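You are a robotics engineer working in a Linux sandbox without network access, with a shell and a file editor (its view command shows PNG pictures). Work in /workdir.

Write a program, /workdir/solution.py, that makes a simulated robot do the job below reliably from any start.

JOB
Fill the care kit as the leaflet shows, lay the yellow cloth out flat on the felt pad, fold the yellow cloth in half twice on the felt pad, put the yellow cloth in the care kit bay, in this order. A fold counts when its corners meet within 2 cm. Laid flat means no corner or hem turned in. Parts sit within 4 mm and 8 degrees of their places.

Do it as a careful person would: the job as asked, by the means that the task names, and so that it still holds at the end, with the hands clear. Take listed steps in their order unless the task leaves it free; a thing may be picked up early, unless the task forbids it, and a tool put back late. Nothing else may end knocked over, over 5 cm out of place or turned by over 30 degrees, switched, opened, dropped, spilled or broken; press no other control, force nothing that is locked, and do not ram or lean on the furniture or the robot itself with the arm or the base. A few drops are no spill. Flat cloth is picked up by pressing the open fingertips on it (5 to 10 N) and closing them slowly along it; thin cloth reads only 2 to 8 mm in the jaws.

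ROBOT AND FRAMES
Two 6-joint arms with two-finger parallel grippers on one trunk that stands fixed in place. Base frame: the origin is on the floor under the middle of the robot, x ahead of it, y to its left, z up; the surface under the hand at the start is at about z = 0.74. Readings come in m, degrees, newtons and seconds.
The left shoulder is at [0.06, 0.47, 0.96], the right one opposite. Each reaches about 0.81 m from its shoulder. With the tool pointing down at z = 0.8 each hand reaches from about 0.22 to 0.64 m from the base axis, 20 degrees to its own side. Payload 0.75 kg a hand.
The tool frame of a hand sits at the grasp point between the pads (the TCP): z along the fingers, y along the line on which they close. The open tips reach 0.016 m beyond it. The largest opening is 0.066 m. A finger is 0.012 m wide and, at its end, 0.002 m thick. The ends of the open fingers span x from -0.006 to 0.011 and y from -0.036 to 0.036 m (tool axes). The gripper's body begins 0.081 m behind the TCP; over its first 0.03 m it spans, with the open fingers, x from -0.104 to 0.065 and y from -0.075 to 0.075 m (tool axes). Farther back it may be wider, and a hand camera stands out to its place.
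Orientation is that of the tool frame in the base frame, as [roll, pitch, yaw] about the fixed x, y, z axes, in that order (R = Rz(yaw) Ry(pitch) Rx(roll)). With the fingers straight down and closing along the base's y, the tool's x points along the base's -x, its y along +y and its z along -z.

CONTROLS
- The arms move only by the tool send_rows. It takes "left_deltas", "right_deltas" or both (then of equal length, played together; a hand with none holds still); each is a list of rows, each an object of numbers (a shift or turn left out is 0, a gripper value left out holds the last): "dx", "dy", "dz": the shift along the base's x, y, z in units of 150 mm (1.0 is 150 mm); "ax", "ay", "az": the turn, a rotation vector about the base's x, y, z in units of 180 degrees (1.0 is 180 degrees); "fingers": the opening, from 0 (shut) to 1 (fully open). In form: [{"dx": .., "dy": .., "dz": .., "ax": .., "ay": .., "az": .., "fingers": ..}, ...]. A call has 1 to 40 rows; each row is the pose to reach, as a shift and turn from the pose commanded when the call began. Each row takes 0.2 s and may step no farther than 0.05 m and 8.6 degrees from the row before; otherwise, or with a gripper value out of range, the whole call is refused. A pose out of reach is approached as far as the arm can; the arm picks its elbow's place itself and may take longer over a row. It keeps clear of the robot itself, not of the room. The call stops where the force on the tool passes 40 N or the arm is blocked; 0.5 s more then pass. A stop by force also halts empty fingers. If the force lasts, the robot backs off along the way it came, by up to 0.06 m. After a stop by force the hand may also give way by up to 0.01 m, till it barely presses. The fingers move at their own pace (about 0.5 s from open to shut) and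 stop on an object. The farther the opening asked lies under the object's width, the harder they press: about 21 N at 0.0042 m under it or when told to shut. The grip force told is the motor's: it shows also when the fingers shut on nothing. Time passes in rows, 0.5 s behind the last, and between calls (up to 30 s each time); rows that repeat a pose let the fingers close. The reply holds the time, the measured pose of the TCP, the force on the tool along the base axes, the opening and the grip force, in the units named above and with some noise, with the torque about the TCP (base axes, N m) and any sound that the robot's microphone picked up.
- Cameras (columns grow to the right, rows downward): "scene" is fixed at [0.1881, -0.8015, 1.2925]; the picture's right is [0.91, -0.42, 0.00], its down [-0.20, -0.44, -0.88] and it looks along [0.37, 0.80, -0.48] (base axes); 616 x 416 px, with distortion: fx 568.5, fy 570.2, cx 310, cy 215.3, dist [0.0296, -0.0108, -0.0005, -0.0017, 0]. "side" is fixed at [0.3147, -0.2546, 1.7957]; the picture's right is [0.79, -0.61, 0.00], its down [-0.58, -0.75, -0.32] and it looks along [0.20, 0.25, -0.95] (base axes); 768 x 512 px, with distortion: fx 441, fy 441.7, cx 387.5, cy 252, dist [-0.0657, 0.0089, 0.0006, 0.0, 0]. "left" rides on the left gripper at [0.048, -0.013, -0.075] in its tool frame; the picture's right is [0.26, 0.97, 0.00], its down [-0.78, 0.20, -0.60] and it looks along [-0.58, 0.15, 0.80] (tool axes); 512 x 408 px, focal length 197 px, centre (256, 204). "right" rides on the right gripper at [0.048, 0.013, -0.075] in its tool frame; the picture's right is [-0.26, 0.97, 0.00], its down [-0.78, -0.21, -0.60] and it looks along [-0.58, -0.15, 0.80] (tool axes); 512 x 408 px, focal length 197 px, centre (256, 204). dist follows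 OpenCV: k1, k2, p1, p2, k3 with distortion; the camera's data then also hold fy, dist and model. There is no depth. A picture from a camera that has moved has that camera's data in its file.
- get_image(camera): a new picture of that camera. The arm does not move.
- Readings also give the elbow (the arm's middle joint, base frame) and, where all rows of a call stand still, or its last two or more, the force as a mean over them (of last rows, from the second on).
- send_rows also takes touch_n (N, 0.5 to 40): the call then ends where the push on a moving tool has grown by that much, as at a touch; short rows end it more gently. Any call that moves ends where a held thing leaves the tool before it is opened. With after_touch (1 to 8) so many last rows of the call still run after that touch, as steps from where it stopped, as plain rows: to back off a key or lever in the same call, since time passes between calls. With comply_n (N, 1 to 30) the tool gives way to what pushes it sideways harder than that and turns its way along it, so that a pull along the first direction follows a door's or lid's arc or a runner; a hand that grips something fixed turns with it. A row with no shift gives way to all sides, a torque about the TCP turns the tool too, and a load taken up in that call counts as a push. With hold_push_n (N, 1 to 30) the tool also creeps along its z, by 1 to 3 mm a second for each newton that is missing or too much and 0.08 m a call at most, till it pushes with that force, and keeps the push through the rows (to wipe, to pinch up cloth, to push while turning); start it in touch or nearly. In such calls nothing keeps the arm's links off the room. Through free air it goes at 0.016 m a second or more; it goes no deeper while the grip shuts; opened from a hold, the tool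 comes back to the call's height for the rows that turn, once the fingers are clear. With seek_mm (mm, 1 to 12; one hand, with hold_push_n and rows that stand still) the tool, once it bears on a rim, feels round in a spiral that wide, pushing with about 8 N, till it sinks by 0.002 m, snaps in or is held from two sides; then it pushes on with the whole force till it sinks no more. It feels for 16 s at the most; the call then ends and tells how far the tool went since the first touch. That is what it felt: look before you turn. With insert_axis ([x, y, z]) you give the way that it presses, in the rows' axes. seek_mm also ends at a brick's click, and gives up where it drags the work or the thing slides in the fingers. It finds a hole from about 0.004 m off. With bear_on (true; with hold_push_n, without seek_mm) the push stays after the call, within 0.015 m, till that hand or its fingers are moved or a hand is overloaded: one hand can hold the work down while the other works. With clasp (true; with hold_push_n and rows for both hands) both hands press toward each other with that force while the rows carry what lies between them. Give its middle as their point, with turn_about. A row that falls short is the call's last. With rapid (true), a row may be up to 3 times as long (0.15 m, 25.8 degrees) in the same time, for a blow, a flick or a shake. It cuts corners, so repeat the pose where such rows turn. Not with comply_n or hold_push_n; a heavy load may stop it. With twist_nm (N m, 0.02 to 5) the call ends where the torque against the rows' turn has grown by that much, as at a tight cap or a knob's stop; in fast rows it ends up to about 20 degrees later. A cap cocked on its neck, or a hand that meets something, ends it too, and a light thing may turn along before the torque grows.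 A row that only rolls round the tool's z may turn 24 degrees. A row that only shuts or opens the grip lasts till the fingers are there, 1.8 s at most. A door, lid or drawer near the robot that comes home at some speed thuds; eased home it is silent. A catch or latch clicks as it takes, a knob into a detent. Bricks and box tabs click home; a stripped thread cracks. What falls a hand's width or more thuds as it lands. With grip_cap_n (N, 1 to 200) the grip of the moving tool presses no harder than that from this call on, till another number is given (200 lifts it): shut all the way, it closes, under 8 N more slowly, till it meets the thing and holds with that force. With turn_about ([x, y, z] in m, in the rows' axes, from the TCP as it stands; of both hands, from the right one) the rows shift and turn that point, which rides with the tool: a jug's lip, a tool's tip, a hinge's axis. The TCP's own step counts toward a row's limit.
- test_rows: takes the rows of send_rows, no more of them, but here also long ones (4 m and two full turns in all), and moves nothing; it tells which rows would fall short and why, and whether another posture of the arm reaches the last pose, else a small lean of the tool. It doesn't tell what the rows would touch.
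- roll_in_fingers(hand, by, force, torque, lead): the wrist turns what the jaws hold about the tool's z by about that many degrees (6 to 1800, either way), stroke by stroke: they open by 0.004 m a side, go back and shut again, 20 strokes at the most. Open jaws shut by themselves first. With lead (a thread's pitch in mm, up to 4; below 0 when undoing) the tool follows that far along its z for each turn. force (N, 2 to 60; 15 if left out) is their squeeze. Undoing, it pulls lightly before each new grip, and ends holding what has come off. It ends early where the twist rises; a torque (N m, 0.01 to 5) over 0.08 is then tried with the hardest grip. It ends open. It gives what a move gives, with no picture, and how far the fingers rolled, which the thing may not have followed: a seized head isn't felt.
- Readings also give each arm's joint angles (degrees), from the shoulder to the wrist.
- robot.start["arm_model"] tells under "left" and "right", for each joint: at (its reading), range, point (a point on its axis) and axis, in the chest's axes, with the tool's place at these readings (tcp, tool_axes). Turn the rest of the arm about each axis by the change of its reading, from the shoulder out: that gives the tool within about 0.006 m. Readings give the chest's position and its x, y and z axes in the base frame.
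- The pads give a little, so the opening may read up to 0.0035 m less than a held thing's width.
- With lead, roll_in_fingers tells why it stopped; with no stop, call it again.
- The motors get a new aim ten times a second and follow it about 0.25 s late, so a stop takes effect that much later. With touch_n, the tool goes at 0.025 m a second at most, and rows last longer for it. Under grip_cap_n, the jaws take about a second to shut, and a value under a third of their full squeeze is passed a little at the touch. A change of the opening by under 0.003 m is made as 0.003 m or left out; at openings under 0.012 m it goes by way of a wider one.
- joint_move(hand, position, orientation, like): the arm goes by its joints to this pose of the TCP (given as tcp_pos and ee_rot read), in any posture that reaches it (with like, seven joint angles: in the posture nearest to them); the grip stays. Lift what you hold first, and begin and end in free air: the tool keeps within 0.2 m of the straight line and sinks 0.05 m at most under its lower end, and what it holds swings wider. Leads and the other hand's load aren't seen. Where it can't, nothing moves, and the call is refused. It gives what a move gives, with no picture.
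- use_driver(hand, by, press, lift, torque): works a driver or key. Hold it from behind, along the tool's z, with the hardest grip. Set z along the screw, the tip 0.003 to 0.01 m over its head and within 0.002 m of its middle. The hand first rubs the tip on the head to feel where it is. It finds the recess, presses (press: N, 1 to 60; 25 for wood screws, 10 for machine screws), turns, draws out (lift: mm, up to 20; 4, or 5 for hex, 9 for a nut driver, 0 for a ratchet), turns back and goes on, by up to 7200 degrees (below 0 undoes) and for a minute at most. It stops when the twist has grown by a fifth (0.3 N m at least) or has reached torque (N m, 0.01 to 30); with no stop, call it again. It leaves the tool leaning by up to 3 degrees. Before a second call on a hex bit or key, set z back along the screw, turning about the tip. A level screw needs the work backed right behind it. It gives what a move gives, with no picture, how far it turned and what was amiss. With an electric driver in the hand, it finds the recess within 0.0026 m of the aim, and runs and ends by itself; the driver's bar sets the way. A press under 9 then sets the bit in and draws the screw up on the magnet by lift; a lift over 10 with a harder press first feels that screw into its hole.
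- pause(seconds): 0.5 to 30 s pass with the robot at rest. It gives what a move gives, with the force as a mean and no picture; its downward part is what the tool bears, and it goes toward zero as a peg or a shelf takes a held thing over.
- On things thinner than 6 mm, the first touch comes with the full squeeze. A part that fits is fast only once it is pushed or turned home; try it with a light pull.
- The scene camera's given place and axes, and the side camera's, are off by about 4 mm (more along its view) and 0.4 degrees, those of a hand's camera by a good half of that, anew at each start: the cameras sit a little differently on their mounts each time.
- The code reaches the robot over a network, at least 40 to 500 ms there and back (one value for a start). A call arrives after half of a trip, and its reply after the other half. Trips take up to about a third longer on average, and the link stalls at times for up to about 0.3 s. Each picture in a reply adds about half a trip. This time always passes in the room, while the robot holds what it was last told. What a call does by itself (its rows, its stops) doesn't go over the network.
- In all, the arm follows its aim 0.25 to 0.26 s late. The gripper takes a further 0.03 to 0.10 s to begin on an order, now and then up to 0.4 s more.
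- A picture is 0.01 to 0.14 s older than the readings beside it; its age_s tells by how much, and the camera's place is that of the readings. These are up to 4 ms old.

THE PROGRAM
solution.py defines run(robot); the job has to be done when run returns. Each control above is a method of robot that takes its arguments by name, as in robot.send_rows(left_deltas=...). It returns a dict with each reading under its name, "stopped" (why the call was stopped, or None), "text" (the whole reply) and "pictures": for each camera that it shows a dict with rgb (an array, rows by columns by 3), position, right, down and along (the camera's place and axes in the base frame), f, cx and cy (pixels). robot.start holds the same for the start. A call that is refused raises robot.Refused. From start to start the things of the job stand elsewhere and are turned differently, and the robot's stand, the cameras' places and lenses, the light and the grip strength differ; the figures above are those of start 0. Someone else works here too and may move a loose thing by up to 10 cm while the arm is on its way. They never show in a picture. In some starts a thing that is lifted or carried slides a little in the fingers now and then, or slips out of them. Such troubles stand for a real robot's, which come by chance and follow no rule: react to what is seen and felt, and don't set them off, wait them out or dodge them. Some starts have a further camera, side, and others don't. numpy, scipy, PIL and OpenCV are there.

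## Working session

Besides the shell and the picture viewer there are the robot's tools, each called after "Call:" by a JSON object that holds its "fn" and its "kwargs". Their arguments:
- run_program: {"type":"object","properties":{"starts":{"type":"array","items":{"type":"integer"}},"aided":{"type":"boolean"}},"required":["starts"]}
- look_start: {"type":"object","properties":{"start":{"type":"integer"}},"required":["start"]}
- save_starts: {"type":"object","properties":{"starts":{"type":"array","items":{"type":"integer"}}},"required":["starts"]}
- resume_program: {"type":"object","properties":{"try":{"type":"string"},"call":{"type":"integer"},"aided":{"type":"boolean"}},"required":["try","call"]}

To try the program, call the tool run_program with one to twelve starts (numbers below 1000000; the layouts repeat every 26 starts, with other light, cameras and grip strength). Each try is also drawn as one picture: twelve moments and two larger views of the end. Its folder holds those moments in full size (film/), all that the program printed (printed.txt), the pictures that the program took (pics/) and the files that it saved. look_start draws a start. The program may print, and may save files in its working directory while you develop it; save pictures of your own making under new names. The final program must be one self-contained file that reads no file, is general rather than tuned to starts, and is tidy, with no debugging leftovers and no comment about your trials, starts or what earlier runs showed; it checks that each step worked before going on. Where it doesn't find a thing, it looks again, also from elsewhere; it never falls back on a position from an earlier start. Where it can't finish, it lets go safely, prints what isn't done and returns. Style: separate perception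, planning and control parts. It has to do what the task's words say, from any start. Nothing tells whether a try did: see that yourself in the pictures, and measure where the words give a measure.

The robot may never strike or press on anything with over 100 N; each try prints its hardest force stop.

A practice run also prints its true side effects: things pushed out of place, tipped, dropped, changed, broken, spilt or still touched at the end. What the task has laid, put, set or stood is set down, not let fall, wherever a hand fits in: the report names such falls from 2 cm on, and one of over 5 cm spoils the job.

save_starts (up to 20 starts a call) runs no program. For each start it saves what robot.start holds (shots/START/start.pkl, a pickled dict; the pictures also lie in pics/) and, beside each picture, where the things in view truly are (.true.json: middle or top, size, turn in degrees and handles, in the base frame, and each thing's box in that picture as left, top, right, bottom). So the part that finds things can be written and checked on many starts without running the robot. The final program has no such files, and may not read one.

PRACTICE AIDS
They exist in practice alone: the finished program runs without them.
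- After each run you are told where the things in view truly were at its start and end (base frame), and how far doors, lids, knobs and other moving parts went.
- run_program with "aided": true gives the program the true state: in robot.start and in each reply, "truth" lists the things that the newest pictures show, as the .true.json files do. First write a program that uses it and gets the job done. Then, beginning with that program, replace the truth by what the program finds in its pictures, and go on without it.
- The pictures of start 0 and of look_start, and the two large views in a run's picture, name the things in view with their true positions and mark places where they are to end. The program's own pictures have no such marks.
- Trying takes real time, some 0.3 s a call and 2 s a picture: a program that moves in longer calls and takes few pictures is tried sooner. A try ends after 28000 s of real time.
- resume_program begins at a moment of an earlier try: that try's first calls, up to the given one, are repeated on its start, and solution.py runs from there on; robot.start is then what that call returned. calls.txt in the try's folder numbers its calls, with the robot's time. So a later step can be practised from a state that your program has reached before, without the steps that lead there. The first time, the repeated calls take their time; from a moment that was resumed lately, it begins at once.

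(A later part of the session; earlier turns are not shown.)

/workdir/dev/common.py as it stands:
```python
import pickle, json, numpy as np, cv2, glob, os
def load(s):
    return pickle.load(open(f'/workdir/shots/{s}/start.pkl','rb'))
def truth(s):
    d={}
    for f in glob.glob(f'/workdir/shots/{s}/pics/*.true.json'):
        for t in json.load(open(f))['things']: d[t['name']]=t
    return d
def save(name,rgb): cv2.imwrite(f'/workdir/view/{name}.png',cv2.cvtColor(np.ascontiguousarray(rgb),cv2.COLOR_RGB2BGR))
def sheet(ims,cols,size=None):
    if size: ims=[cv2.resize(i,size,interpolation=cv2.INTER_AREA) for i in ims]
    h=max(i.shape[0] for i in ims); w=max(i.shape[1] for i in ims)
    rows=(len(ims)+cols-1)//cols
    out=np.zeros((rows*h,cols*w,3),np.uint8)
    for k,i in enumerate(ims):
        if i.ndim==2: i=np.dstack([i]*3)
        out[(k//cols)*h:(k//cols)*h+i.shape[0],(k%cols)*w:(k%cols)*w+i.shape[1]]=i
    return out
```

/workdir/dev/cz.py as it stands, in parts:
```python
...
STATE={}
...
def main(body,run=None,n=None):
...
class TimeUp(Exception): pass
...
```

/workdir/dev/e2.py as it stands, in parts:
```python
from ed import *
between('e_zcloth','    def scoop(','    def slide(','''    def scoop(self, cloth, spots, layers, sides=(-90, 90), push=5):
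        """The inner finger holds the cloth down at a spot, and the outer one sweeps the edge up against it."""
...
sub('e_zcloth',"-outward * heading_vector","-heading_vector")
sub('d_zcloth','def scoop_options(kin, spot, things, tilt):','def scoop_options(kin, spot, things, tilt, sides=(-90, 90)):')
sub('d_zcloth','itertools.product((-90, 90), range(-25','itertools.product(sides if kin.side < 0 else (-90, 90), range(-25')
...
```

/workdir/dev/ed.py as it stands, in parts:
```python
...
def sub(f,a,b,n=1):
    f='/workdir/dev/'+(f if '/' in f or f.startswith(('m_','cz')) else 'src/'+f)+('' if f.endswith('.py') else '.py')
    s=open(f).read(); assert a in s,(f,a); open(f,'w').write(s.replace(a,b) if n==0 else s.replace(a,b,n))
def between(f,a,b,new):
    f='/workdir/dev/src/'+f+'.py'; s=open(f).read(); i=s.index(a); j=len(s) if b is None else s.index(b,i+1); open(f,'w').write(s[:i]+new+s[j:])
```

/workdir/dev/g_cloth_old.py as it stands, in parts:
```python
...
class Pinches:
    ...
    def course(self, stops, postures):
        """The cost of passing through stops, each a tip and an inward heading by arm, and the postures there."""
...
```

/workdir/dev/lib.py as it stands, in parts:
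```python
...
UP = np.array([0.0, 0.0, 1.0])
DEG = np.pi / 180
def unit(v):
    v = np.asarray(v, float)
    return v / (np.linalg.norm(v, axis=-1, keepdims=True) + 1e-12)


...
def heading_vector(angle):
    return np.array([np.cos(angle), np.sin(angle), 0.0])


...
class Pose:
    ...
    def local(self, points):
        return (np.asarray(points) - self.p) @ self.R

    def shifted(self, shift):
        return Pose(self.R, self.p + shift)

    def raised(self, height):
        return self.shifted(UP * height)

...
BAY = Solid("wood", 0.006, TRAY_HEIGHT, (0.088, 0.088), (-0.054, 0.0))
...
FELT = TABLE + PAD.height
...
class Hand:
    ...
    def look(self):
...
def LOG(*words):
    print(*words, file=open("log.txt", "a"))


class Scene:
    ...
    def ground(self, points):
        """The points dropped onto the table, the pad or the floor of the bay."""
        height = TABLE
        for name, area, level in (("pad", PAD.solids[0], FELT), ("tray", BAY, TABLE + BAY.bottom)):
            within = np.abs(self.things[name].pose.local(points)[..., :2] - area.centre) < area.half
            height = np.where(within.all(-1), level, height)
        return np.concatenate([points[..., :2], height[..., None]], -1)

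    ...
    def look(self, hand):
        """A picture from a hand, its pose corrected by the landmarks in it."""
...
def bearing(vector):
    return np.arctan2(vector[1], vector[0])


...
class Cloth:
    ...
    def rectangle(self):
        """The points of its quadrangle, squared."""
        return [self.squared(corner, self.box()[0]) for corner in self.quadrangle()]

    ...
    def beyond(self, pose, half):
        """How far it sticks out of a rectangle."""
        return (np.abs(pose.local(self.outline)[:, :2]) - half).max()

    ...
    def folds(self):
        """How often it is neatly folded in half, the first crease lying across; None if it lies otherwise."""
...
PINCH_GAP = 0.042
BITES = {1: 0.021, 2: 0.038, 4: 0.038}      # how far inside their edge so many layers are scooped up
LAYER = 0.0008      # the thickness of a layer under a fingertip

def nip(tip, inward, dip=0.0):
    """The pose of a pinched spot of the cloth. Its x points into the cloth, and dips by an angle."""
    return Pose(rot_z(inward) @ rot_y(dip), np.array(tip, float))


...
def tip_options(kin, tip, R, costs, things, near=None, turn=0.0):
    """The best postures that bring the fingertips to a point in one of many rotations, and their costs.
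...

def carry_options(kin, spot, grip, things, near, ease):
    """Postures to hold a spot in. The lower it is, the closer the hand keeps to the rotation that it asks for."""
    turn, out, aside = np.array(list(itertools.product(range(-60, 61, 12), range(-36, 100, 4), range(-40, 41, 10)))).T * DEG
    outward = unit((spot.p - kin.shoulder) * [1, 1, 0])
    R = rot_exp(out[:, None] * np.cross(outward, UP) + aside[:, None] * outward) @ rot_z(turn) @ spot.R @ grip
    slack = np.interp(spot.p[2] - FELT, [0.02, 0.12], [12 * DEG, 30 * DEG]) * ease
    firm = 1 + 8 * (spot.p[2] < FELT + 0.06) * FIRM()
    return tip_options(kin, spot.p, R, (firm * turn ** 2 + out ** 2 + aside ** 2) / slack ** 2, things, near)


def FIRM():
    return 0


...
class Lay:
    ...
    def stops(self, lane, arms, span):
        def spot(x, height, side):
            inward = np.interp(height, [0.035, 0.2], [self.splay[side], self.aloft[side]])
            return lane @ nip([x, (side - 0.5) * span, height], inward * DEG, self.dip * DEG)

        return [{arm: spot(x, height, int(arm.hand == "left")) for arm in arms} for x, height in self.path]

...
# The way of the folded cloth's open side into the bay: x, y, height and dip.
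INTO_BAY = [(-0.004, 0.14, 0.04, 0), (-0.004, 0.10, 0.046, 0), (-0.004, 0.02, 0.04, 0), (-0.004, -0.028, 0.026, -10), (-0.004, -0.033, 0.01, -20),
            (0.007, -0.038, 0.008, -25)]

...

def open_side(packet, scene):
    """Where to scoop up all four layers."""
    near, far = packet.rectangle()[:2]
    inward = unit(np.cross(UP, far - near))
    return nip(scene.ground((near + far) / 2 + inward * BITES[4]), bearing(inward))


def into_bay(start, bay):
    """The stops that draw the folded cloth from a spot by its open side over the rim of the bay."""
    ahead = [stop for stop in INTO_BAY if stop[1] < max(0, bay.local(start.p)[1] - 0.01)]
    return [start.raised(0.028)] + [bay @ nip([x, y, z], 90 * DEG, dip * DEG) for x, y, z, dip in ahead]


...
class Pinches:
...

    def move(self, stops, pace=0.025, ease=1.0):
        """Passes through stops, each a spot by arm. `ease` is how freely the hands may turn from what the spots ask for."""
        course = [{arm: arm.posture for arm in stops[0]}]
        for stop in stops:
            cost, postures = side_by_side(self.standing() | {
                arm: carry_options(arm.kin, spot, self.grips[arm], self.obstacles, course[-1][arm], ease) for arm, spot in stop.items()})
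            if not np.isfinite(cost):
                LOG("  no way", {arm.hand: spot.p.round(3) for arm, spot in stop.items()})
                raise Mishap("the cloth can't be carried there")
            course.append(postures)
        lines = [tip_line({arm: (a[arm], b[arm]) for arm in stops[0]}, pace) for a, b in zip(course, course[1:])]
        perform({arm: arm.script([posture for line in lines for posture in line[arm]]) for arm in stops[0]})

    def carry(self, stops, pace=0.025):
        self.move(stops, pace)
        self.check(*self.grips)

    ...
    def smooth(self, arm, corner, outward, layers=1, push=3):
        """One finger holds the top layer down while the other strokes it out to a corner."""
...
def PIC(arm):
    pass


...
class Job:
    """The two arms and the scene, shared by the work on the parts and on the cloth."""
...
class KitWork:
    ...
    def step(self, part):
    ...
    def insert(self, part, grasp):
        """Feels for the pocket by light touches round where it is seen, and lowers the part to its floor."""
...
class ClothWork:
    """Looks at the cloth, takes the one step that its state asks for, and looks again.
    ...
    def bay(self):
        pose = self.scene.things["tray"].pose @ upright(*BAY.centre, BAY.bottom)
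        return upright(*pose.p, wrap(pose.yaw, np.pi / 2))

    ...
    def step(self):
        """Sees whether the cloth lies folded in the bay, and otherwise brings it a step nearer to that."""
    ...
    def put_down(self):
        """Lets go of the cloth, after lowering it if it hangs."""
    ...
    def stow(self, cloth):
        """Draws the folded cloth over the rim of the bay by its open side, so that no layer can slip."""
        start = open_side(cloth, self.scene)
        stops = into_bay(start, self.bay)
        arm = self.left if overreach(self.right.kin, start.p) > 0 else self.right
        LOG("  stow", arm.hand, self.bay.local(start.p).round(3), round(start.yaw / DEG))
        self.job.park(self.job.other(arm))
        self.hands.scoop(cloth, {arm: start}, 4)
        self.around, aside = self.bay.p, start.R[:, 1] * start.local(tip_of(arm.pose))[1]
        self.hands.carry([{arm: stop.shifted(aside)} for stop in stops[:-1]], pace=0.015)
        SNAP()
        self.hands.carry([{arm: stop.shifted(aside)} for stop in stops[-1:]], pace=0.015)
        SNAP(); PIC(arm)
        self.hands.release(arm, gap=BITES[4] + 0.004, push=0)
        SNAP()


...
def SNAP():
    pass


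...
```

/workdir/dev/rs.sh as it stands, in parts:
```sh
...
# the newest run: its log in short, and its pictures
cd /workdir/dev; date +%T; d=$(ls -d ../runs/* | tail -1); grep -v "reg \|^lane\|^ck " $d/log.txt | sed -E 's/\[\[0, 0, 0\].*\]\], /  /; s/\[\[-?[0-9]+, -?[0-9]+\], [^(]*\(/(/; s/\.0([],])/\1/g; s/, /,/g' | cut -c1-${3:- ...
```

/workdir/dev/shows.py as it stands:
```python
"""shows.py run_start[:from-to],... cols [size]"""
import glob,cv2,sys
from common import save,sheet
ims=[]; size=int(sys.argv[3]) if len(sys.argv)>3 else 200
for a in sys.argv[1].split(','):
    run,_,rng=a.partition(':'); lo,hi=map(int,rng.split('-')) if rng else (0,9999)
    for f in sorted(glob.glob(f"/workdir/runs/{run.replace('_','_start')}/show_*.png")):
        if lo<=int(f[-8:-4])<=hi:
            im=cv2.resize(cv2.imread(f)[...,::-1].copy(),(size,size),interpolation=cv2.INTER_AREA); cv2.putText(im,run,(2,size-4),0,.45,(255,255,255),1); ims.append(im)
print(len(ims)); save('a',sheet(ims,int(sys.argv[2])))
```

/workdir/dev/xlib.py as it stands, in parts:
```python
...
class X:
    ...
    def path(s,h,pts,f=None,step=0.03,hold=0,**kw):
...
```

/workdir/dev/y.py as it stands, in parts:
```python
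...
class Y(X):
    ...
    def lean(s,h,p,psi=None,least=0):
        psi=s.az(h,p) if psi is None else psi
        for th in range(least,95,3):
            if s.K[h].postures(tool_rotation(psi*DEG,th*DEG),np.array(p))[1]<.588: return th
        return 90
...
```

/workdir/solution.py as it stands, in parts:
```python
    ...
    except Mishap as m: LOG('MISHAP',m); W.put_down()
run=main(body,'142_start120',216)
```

```bash
cd /workdir/dev; cat > e.py <<'EOF'
from ed import *
sub('d_zcloth','''def carry_options(kin, spot, grip, things, near, ease):
    """Postures to hold a spot in. The lower it is, the closer the hand keeps to the rotation that it asks for."""''','''def carry_options(kin, spot, grip, things, near, ease, firm):
    """Postures to hold a spot in. The lower it is, the closer the hand keeps to the rotation that it asks for.

    A turn about the vertical counts `firm` times as much as a lean."""''')
sub('d_zcloth','''    firm = 1 + 8 * (spot.p[2] < FELT + 0.06) * FIRM()
    return tip_options(kin, spot.p, R, (firm * turn ** 2 + out ** 2 + aside ** 2) / slack ** 2, things, near)


def FIRM():
    return 0
''','''    return tip_options(kin, spot.p, R, ((firm * turn) ** 2 + out ** 2 + aside ** 2) / slack ** 2, things, near)
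''')
sub('e_zcloth','def move(self, stops, pace=0.025, ease=1.0):','def move(self, stops, pace=0.025, ease=1.0, firm=1):')
sub('e_zcloth','self.obstacles, course[-1][arm], ease) for','self.obstacles, course[-1][arm], ease, firm) for')
sub('e_zcloth','''    def carry(self, stops, pace=0.025):
        self.move(stops, pace)''','''    def carry(self, stops, pace=0.025, firm=1):
        self.move(stops, pace, firm=firm)''')
between('d_zcloth','def open_side(',None,'''def open_side(packet, scene):
    """Where to scoop up all four layers: slantwise toward their corners, so that these aren't drawn apart."""
    near, far = packet.rectangle()[:2]
    inward = heading_vector(bearing(far - near) + np.pi / 2 + SLANTWISE)
    return nip(scene.ground((near + far) / 2 + unit(far - near) * 0.012 + inward * BITES[4]), bearing(inward))


def into_bay(start, bay):
    """The stops that draw the folded cloth from a spot by its open side over the rim of the bay."""
    ahead = [stop for stop in INTO_BAY if stop[1] < max(0, bay.local(start.p)[1] - 0.01)]
    return [start.raised(0.028)] + [bay @ nip([x, y, z], np.pi / 2 + SLANTWISE, dip * DEG) for x, y, z, dip in ahead]
''')
sub('d_zcloth','BITES = {1: 0.021, 2: 0.038, 4: 0.038} ','BITES = {1: 0.021, 2: 0.038, 4: 0.041} ')
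sub('d_zcloth','LAYER = 0.0008 ','SLANTWISE = 22 * DEG\nLAYER = 0.0008 ')
sub('d_zcloth','''INTO_BAY = [(-0.004, 0.14, 0.04, 0), (-0.004, 0.10, 0.046, 0), (-0.004, 0.02, 0.04, 0), (-0.004, -0.028, 0.026, -10), (-0.004, -0.033, 0.01, -20),
            (0.007, -0.038, 0.008, -25)]''','''INTO_BAY = [(-0.003, 0.14, 0.04, 0), (-0.003, 0.10, 0.046, 0), (-0.003, 0.02, 0.04, 0), (-0.003, -0.028, 0.026, -10), (-0.003, -0.036, 0.009, -22)]''')
between('g_cloth','        self.hands.carry([{arm: stop.shifted(aside)} for stop in stops[:-1]]','        SNAP(); PIC(arm)','''        self.hands.carry([{arm: stop.shifted(aside)} for stop in stops], pace=0.015, firm=3)
''')
EOF
PYTHONPATH=. python e.py; grep -n "def stow" -A18 src/g_cloth.py; cat > m_r.py <<'EOF'
import sys; sys.path.insert(0,'/workdir/dev')
import lib
from cz import *
STATE['real']=300
def stop(*a): raise TimeUp()
ClothWork.open_up=stop
Job.find_tray=lambda s:0
def body(J,W,r):
    W.effort=0; H=W.hands
    try:
        W.step()
        c=W.look(W.around,.3); c.folds(); LOG('beyond',c.beyond(W.bay,BAY.half))
        near,far=c.rectangle()[:2]; out=unit(np.cross(far-near,UP)); diag=unit(out+1.6*unit(near-far))
        H.smooth(J.right,near-diag*.008,diag,4,4)
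    except Mishap as m: LOG('MISHAP',m); W.put_down()
run=main(body,'142_start120',216)
EOF
cd ..; python dev/build.py m_r.py; cat dev/rs.sh
```

```text
300:    def stow(self, cloth):
301-        """Draws the folded cloth over the rim of the bay by its open side, so that no layer can slip."""
302-        start = open_side(cloth, self.scene)
303-        stops = into_bay(start, self.bay)
304-        arm = self.left if overreach(self.right.kin, start.p) > 0 else self.right
305-        LOG("  stow", arm.hand, self.bay.local(start.p).round(3), round(start.yaw / DEG))
306-        self.job.park(self.job.other(arm))
307-        self.hands.scoop(cloth, {arm: start}, 4)
308-        self.around, aside = self.bay.p, start.R[:, 1] * start.local(tip_of(arm.pose))[1]
309-        self.hands.carry([{arm: stop.shifted(aside)} for stop in stops], pace=0.015, firm=3)
310-        SNAP(); PIC(arm)
311-        self.hands.release(arm, gap=BITES[4] + 0.004, push=0)
312-        SNAP()
313-
314-
315-def VARIANT():
316-    return True
317-
318-
#!/bin/bash
# the newest run: its log in short, and its pictures
cd /workdir/dev; date +%T; d=$(ls -d ../runs/* | tail -1); grep -v "reg \|^lane\|^ck " $d/log.txt | sed -E 's/\[\[0, 0, 0\].*\]\], /  /; s/\[\[-?[0-9]+, -?[0-9]+\], [^(]*\(/(/; s/\.0([],])/\1/g; s/, /,/g' | cut -c1-${3:-170}; n=$(basename $d | sed 's/_start/_/'); PYTHONPATH=.:$PYTHONPATH python shows.py $n:0-2000 ${1:-5} ${2:-300}
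```

Call:
{"fn": "resume_program", "kwargs": {"try": "142_start120", "call": 216, "aided": true}}

```text
start 120: the program ran to its end; ended at 417 s after 35 calls; force stops 0; side effects: none; picture: runs/147_start120/film.png
truly, at the start (base frame, m): care kit tray middle [0.515, -0.061, 0.753], turned -85.0 degrees; small oil bottle middle [0.727, -0.144, 0.783], turned -94.0 degrees; beeswax tin middle [0.652, -0.327, 0.752], turned -58.0 degrees; round wax dauber middle [0.558, -0.222, 0.776], turned -66.0 degrees; cork rubbing block middle [0.557, -0.338, 0.756], turned -73.0 degrees; cream filler stick middle [0.39, -0.269, 0.774], turned -114.0 degrees; orange filler stick middle [0.448, -0.24, 0.774], turned -114.0 degrees; red filler stick middle [0.428, -0.286, 0.774], turned -114.0 degrees; black filler stick middle [0.41, -0.223, 0.774], turned -114.0 degrees; yellow cloth middle [0.539, 0.29, 0.763], its own corners [[0.505, 0.279, 0.744], [0.56, 0.209, 0.744], [0.48, 0.26, 0.769], [0.612, 0.382, 0.748]], 20% lying open; felt pad top [0.555, 0.265, 0.743], turned -90.0 degrees; care kit bay top [0.461, -0.066, 0.746], turned -85.0 degrees; wax stick block middle [0.419, -0.255, 0.749], turned -114.0 degrees
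truly, at the end (base frame, m): care kit tray middle [0.515, -0.061, 0.753], turned -85.0 degrees; small oil bottle middle [0.727, -0.144, 0.783], turned -94.0 degrees; beeswax tin middle [0.652, -0.327, 0.752], turned -58.0 degrees; round wax dauber middle [0.558, -0.222, 0.776], turned -66.0 degrees; cork rubbing block middle [0.557, -0.338, 0.756], turned -73.0 degrees; cream filler stick middle [0.39, -0.269, 0.774], turned -114.0 degrees; orange filler stick middle [0.448, -0.24, 0.774], turned -114.0 degrees; red filler stick middle [0.428, -0.286, 0.774], turned -114.0 degrees; black filler stick middle [0.41, -0.223, 0.774], turned -114.0 degrees; yellow cloth middle [0.454, -0.067, 0.751], its own corners [[0.404, -0.147, 0.754], [0.392, -0.136, 0.758], [0.402, -0.139, 0.747], [0.413, -0.149, 0.752]], 27% lying open; felt pad top [0.555, 0.265, 0.743], turned -90.0 degrees; care kit bay top [0.461, -0.066, 0.746], turned -85.0 degrees; wax stick block middle [0.419, -0.255, 0.749], turned -114.0 degrees
real 182 sim 417.4 calls 251 pics 10
```

```bash
cd /workdir; dev/rs.sh
```

```text
14:18:09
shape 0.258 [147. 141.] [138,138,146,139] 0.98 [1,0.5,0.8,0.5] (0.27,  [8,8,8,11,17,18])
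[220] t=367 stow
  stow left [ 0.034  0.206 -0.003] 112
  choose 0.1 [[41,63,44,-4,80,64]]
  felt 3.1 3.7
  scoop left [ 2.9 13.5] [-0.5 -4.4  2. ] gap 0.0067
  under [0,0,0,0,0,0,0,1,1,1]
  under [0,0,0,0,0,0,0,1,1,1]
  snap [[477,132,764],[379,-471,983]] [[413,113,779],[407,117,780],[416,104,759],[425,106,775]] 0.0053 0.0156
  lifted 0.0053
  snap [[458,-110,756],[379,-471,984]] [[404,-141,771],[401,-140,763],[409,-145,750],[418,-143,769]] 0.0046 0.0156
  pic [458,-110,756] [[404,-141,771],[401,-140,763],[409,-145,750],[418,-143,769]] 0.0046
  snap [[458,-113,841],[379,-471,984]] [[405,-147,756],[394,-136,759],[404,-139,747],[416,-149,752]] 0.0445 0.0156
shape 0.261 [148. 151.] [123,137,147,149] 0.91 [2.5,0.5,0.6,0.4] (0.26,  [12,12,16,16,16,26])
beyond -0.005494153945194702
  choose 0.4 [[46,50,68,-5,62,-86]]
  pic [421,-124,750] [[404,-148,751],[394,-137,748],[402,-139,747],[412,-150,752]] 0.0619
2
```

View /workdir/view/a.png

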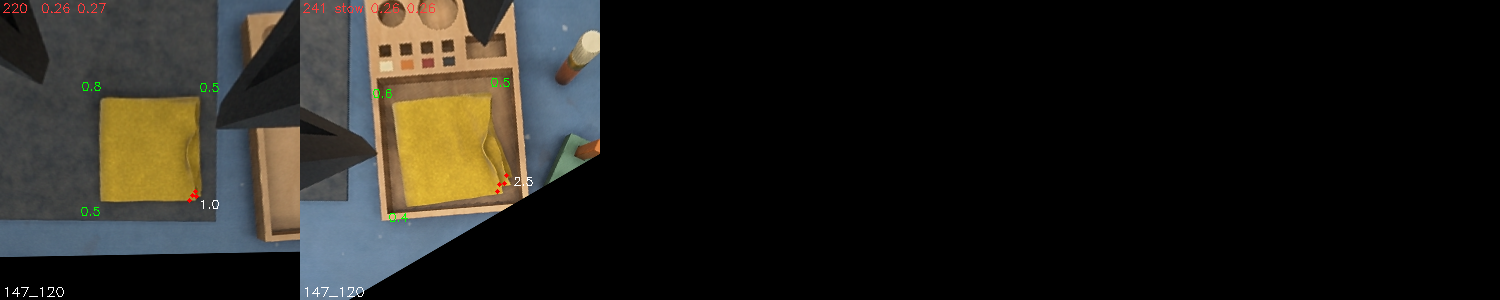

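```bash
cd /workdir; python dev/cs.py 136 | cut -c1-600; ls -d runs/* | sed 's/_start.*//' | sort | uniq -c | awk '$1>5' | tail -5; grep -h "tip \|apex \|spread\|^shape" runs/136_*/log.txt | cut -c1-90 | head -60
```

```text
== 55 <0.20> 41:lo 0.3  55:apex 78:nb T 97:flat <0.95> 116:mend 116:slide <0.96> 129:mend 129:slide <0.96> 142:slide <0.96> 156:slide <0.97> 168:mend <0.97> 184:mend rub <0.84> 199:mend !the cloth is out of reach <0.85> 202:mend rub <0.54 154,156,310> 221:lo 2.0  236:apex 258:nb T 277:flat <0.89> 292:mend 292:slide <0.93> 305:mend 305:slide <0.95> 318:mend <0.94> 334:mend <0.95> 350:mend <0.94> 363:mend <0.95> 377:mend <0.95> 390:mend TIME (0.96, 
== 61 <0.20> 42:lo 0.7  0.4  1.6  1.3  !the end of the cloth is out of reach <0.29 25,101,241> 78:lo 0.5  94:apex 118:nb F 138:apex 156:nb F 176:apex 195:nb F 216:apex 235:nb F !no two neighbouring corners are found <0.36 16,161,323> 275:lo 0.5  0.6  TIME (0.3, [
== 78 FILLED 1040. TIME (0.2, [
== 79 <0.21> 42:lo 0.6  56:apex 80:nb T 100:flat <0.94> 115:mend <0.94> 128:mend rub <0.79> 139:mend <0.97> 154:slide <0.98> 166:fold_once <0.50 12,41,273> 222:fold_again <0.27 11,18,113> 254:stow <0.27 13,35,120> 274:stow !a pose is out of reach <0.25 51,62,115> !the cloth is out of reach <0.27 51,62,115> !the cloth is out of reach <0.27 51,62,115> !the cloth is out of reach <0.27 51,62,115> !the cloth is out of reach <0.27 51,62,115> !the cloth is out of reach <0.27 51,62,115> !the cloth is out of reach <0.27 51,62,115> !the cloth is out of reach <0.27 51,62,115> !the cloth is out of reach <
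== 80 FILLED 620.5 <0.20> 376:lo 1.0  390:apex 412:nb T 432:flat <0.95> 448:slide <0.96> 458:slide <0.95> 469:fold_once <0.50 19,25,283> 546:fold_again TIME (0.25, 
== 82 <0.20> 41:lo 0.4  54:apex 76:nb T 95:flat <0.78> 118:lo 2.5  132:apex 152:nb F 180:apex 201:nb T 221:flat <0.90> 237:mend <0.91> 254:mend rub <0.71> 266:mend 266:slide <0.82> 279:mend !the cloth is out of reach <0.82> 285:mend rub <0.66> 304:lo 1.8  318:apex 338:nb TIME (0.41, 
== 83 <0.21> 43:lo inf  58:apex 79:nb T 97:flat <0.96> 112:slide <0.97> 126:slide <0.99> 139:fold_once <0.50 8,10,275> 205:fold_again <0.26 8,10,20> 238:stow <0.25 9,12,32> 259:stow !a pose is out of reach <0.20 14,49,125> !the cloth is out of reach <0.23 14,49,125> !the cloth is out of reach <0.23 14,49,125> !the cloth is out of reach <0.23 14,49,125> !the cloth is out of reach <0.23 14,49,125> !the cloth is out of reach <0.23 14,49,125> !the cloth is out of reach <0.23 14,49,125> !the cloth is out of reach <0.23 14,49,125> !the cloth is out of reach <0.23 14,49,125> !the cloth is out of reac
== 85 FILLED 380.6 <0.20> 290:lo 0.5  FORCE 314:apex 337:nb T 356:flat <0.93> 372:mend <0.95> 385:slide <0.97> 395:slide <0.98> 406:slide <0.98> 417:slide <0.98> 427:slide <0.98> 437:fold_once <0.49 8,26,269> 490:fold_again <0.26 7,10,17> 522:stow <0.27 6,17,38> 542:stow !a pose is out of reach <0.29 18,29,51> !the cloth is out of reach TIME (0.18, 
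== 88 <0.20> 41:lo inf  0.5  57:apex !the cloth is not in the fingers <0.52 123,125,318> 79:lo 0.9  94:apex 117:nb F 138:apex 159:nb F !the cloth is not in the fingers <0.51 74,161,371> 212:lo 2.7  226:apex 246:nb F 265:apex 294:nb !the cloth is not in the fingers TIME (0.34, 
== 89 <0.20> 42:lo 0.6  57:apex 81:nb T 101:flat <0.90> 116:mend <0.90> 130:mend rub <0.78> 142:mend <0.89> 155:mend <0.81> 169:mend rub <0.68> 187:lo 0.4  202:apex 223:nb T 242:flat <0.90> 258:mend <0.87> 271:mend rub FORCE !stopped in row 7 (left hand): the forc <0.82> 282:mend <0.87> 299:mend <0.87> 313:mend rub <0.69> 333:lo 0.7  347:apex 368:nb TIME (0.39, 
== 90 <0.20> 50:lo 0.6  65:apex 88:nb T 109:flat <0.89> 124:mend <0.88> 137:mend rub <0.77> 149:mend <0.69> 180:lo 0.4  194:apex 215:nb F 234:apex 253:nb T 273:flat <0.92> 289:mend <0.93> 303:mend <0.93> 320:mend rub <0.74> 331:mend TIME (0.95, 
== 92 32:small 48:small 58:small 74:beeswax 86:beeswax 99:round 110:round 126:cork !the cork rubbing block is not found 126:cork 147:cork !the cork rubbing block is no longer wh 154:cork 171:cork !the cork rubbing block is no longer wh 179:cork 201:cork !the cork rubbing block is no longer wh 209:cork 231:cork !the cork rubbing block is not in the f 242:cork 259:cork !the cork rubbing block is no longer wh 267:cork 289:cork !the cork rubbing block is no longer wh 297:cork 319:cork !the cork rubbing block is no longer wh 327:cream 344:cream 354:cream 363:cream 375:cream 390:orange 403:orange 41
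     12 runs/102
     10 runs/111
     12 runs/113
     12 runs/136
     12 runs/142
shape 0.202 [115. 191.] [86, 186, 72, 134] 0.72 [1.2, 2.0, 0.6, 2.5] [[-17, -21], [-3, -3]
  tip [ 0.06 -0.01 -0.  ] 0.3 0.2
  spread 0.69 True
shape 0.952 [282. 279.] [265, 250, 279, 274] 0.95 [0.5, 1.6, 0.5, 0.4] [[3, -2], [7, -2], 
shape 0.957 [277. 281.] [265, 248, 271, 271] 0.96 [0.4, 1.2, inf, 0.4] [[3, -1], [12, -15]
shape 0.958 [274. 282.] [271, 258, 273, 270] 0.97 [0.5, 0.5, 1.3, 0.3] [[4, -1], [7, -6], 
shape 0.962 [274. 284.] [272, 258, 274, 271] 0.97 [0.4, 0.7, 1.3, 0.3] [[4, -1], [8, -7], 
shape 0.973 [281. 279.] [279, 240, 282, 268] 0.97 [0.4, 0.7, 2.1, 0.4] [[3, -3], [10, -8],
shape 0.973 [279. 279.] [278, 240, 281, 271] 0.98 [0.5, 0.6, 2.1, 0.5] [[3, -4], [10, -8],
shape 0.844 [282. 275.] [279, 208, 239, 275] 0.86 [0.5, 0.6, 3.0, 0.3] [[2, -3], [11, -8],
shape 0.846 [282. 275.] [280, 211, 238, 276] 0.86 [0.5, 0.6, 2.9, 0.3] [[2, -4], [11, -10]
shape 0.536 [271. 258.] [268, 152, 162, 262] 0.6 [0.5, 1.2, 1.3, 0.5] [[2, -4], [11, 0], [
  tip [ 0.07  0.03 -0.  ] 2.0 0.2
  spread 0.59 True
shape 0.891 [280. 273.] [218, 253, 281, 270] 0.91 [0.7, 0.9, 0.9, 0.2] [[3, -6], [21, -24]
shape 0.931 [277. 282.] [263, 231, 279, 271] 0.93 [0.7, 1.5, 1.6, 0.3] [[4, -6], [19, -7],
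shape 0.949 [276. 283.] [260, 252, 276, 269] 0.95 [0.6, 0.3, 1.8, 0.2] [[5, -6], [6, -3], 
shape 0.939 [271. 283.] [267, 261, 263, 266] 0.96 [0.5, 0.4, inf, 0.3] [[5, -4], [7, -4], 
shape 0.953 [277. 280.] [267, 251, 279, 266] 0.96 [0.6, 0.5, 2.0, 0.4] [[5, -4], [7, -4], 
shape 0.943 [274. 282.] [270, 250, 277, 265] 0.96 [0.7, 0.4, 1.6, 0.4] [[4, -4], [8, -4], 
shape 0.95 [276. 283.] [271, 251, 279, 266] 0.95 [0.6, 0.4, 1.7, 0.4] [[5, -4], [8, -5], [
shape 0.948 [276. 281.] [272, 250, 278, 266] 0.96 [0.6, 0.5, 1.8, 0.4] [[5, -4], [10, -5],
shape 0.201 [114. 190.] [86, 186, 71, 135] 0.73 [1.1, 2.0, 0.6, 2.4] [[-22, -14], [-9, 5],
  tip [ 0.09 -0.04 -0.  ] 0.7 inf
  tip [ 0.11 -0.04 -0.  ] 0.4 inf
  tip [ 0.06 -0.   -0.  ] 1.6 inf
  tip [ 0.12  0.01 -0.  ] 1.3 inf
shape 0.293 [143. 233.] [117, 226, 59, 196] 0.69 [2.9, 0.8, 0.9, 1.9] [[41, -27], [64, -14
  tip [ 0.09 -0.   -0.  ] 0.5 0.1
  spread 0.72 False
  spread 0.37 False
  spread 0.41 False
  spread 0.32 False
shape 0.357 [159. 330.] [69, 306, 32, 299] 0.53 [0.9, 2.4, 1.5, inf] [[16, 11], [71, 53], 
  tip [ 0.04 -0.06 -0.  ] 0.5 inf
  tip [ 0.12 -0.01 -0.  ] 0.6 inf
shape 0.206 [117. 192.] [83, 135, 109, 136] 0.72 [1.1, 2.6, 2.0, 2.5] [[-19, -20], [-7, 1]
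  tip [ 0.1  -0.01 -0.  ] 0.6 1.3
  spread 0.73 True
shape 0.945 [284. 278.] [269, 243, 268, 273] 0.94 [0.5, 0.5, 2.2, 0.3] [[2, -1], [1, -2], 
shape 0.939 [282. 275.] [273, 221, 284, 270] 0.95 [0.4, 0.6, 2.8, 0.2] [[2, 0], [2, -2], [
shape 0.791 [281. 269.] [265, 183, 260, 271] 0.82 [0.5, 1.1, 0.6, 0.2] [[1, -1], [1, -2], 
shape 0.973 [279. 279.] [272, 277, 276, 272] 0.98 [0.5, 0.7, 0.6, 0.4] [[2, 0], [2, -2], [
shape 0.984 [283. 278.] [276, 278, 275, 270] 0.98 [0.5, 0.6, 0.4, 0.4] [[0, -3], [2, -2], 
shape 0.497 [142. 285.] [136, 283, 137, 274] 0.96 [0.3, 0.3, 0.8, 0.4] [[0, 0], [127, -32]
shape 0.265 [155. 147.] [155, 149, 139, 139] 0.91 [0.5, 0.7, 0.8, 0.6] [[-23, -29], [131, 
shape 0.272 [146. 154.] [142, 151, 137, 144] 0.95 [0.4, 1.1, 0.4, 0.4] [[-42, -28], [98, -
shape 0.254 [156. 172.] [63, 156, 119, 170] 0.74 [0.6, 1.4, 2.1, 1.5] [[-2, -5], [60, -12]
shape 0.27 [162. 177.] [165, 137, 136, 90] 0.74 [0.6, 1.2, inf, 1.8] [[-1, 5], [60, -11], 
shape 0.27 [162. 177.] [166, 131, 142, 89] 0.74 [0.6, 1.1, 2.6, 2.0] [[-2, 6], [59, -11], 
shape 0.27 [162. 178.] [166, 130, 141, 91] 0.74 [0.6, 1.0, 2.7, 1.7] [[-2, 6], [60, -11], 
shape 0.271 [161. 178.] [166, 139, 135, 92] 0.74 [0.6, 1.0, inf, 1.5] [[-1, 6], [59, -11],
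shape 0.271 [162. 178.] [165, 138, 136, 89] 0.74 [0.4, 1.0, inf, 2.1] [[-1, 5], [59, -12],
shape 0.272 [162. 178.] [166, 138, 136, 90] 0.74 [0.5, 1.1, inf, 1.7] [[-1, 6], [60, -11],
shape 0.271 [162. 178.] [165, 136, 137, 89] 0.73 [0.5, 1.1, inf, 1.9] [[-1, 6], [60, -11],
shape 0.27 [162. 177.] [165, 139, 134, 90] 0.74 [0.5, 1.2, inf, 1.9] [[-2, 6], [59, -11], 
shape 0.272 [163. 178.] [166, 159, 121, 91] 0.74 [0.6, 1.1, 2.3, 1.9] [[-2, 6], [60, -11],
shape 0.271 [162. 178.] [165, 139, 136, 89] 0.74 [0.7, 1.0, inf, 2.1] [[-1, 5], [59, -11],
shape 0.269 [162. 177.] [164, 138, 135, 90] 0.74 [0.4, 1.2, inf, 1.9] [[-1, 5], [59, -11],
shape 0.271 [162. 178.] [164, 140, 135, 89] 0.74 [0.5, 1.2, inf, 2.0] [[-1, 6], [60, -11],
```

```bash
cd /workdir/dev; PYTHONPATH=.:$PYTHONPATH python shows.py 142_105:45-112,142_110:85-140,142_113:45-90,142_114:45-120,142_117:60-125,142_120:45-112 8 240; cat shows.py | head -30
```

```text
20
"""shows.py run_start[:from-to],... cols [size]"""
import glob,cv2,sys
from common import save,sheet
ims=[]; size=int(sys.argv[3]) if len(sys.argv)>3 else 200
for a in sys.argv[1].split(','):
    run,_,rng=a.partition(':'); lo,hi=map(int,rng.split('-')) if rng else (0,9999)
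    for f in sorted(glob.glob(f"/workdir/runs/{run.replace('_','_start')}/show_*.png")):
        if lo<=int(f[-8:-4])<=hi:
            im=cv2.resize(cv2.imread(f)[...,::-1].copy(),(size,size),interpolation=cv2.INTER_AREA); cv2.putText(im,run,(2,size-4),0,.45,(255,255,255),1); ims.append(im)
print(len(ims)); save('a',sheet(ims,int(sys.argv[2])))
```

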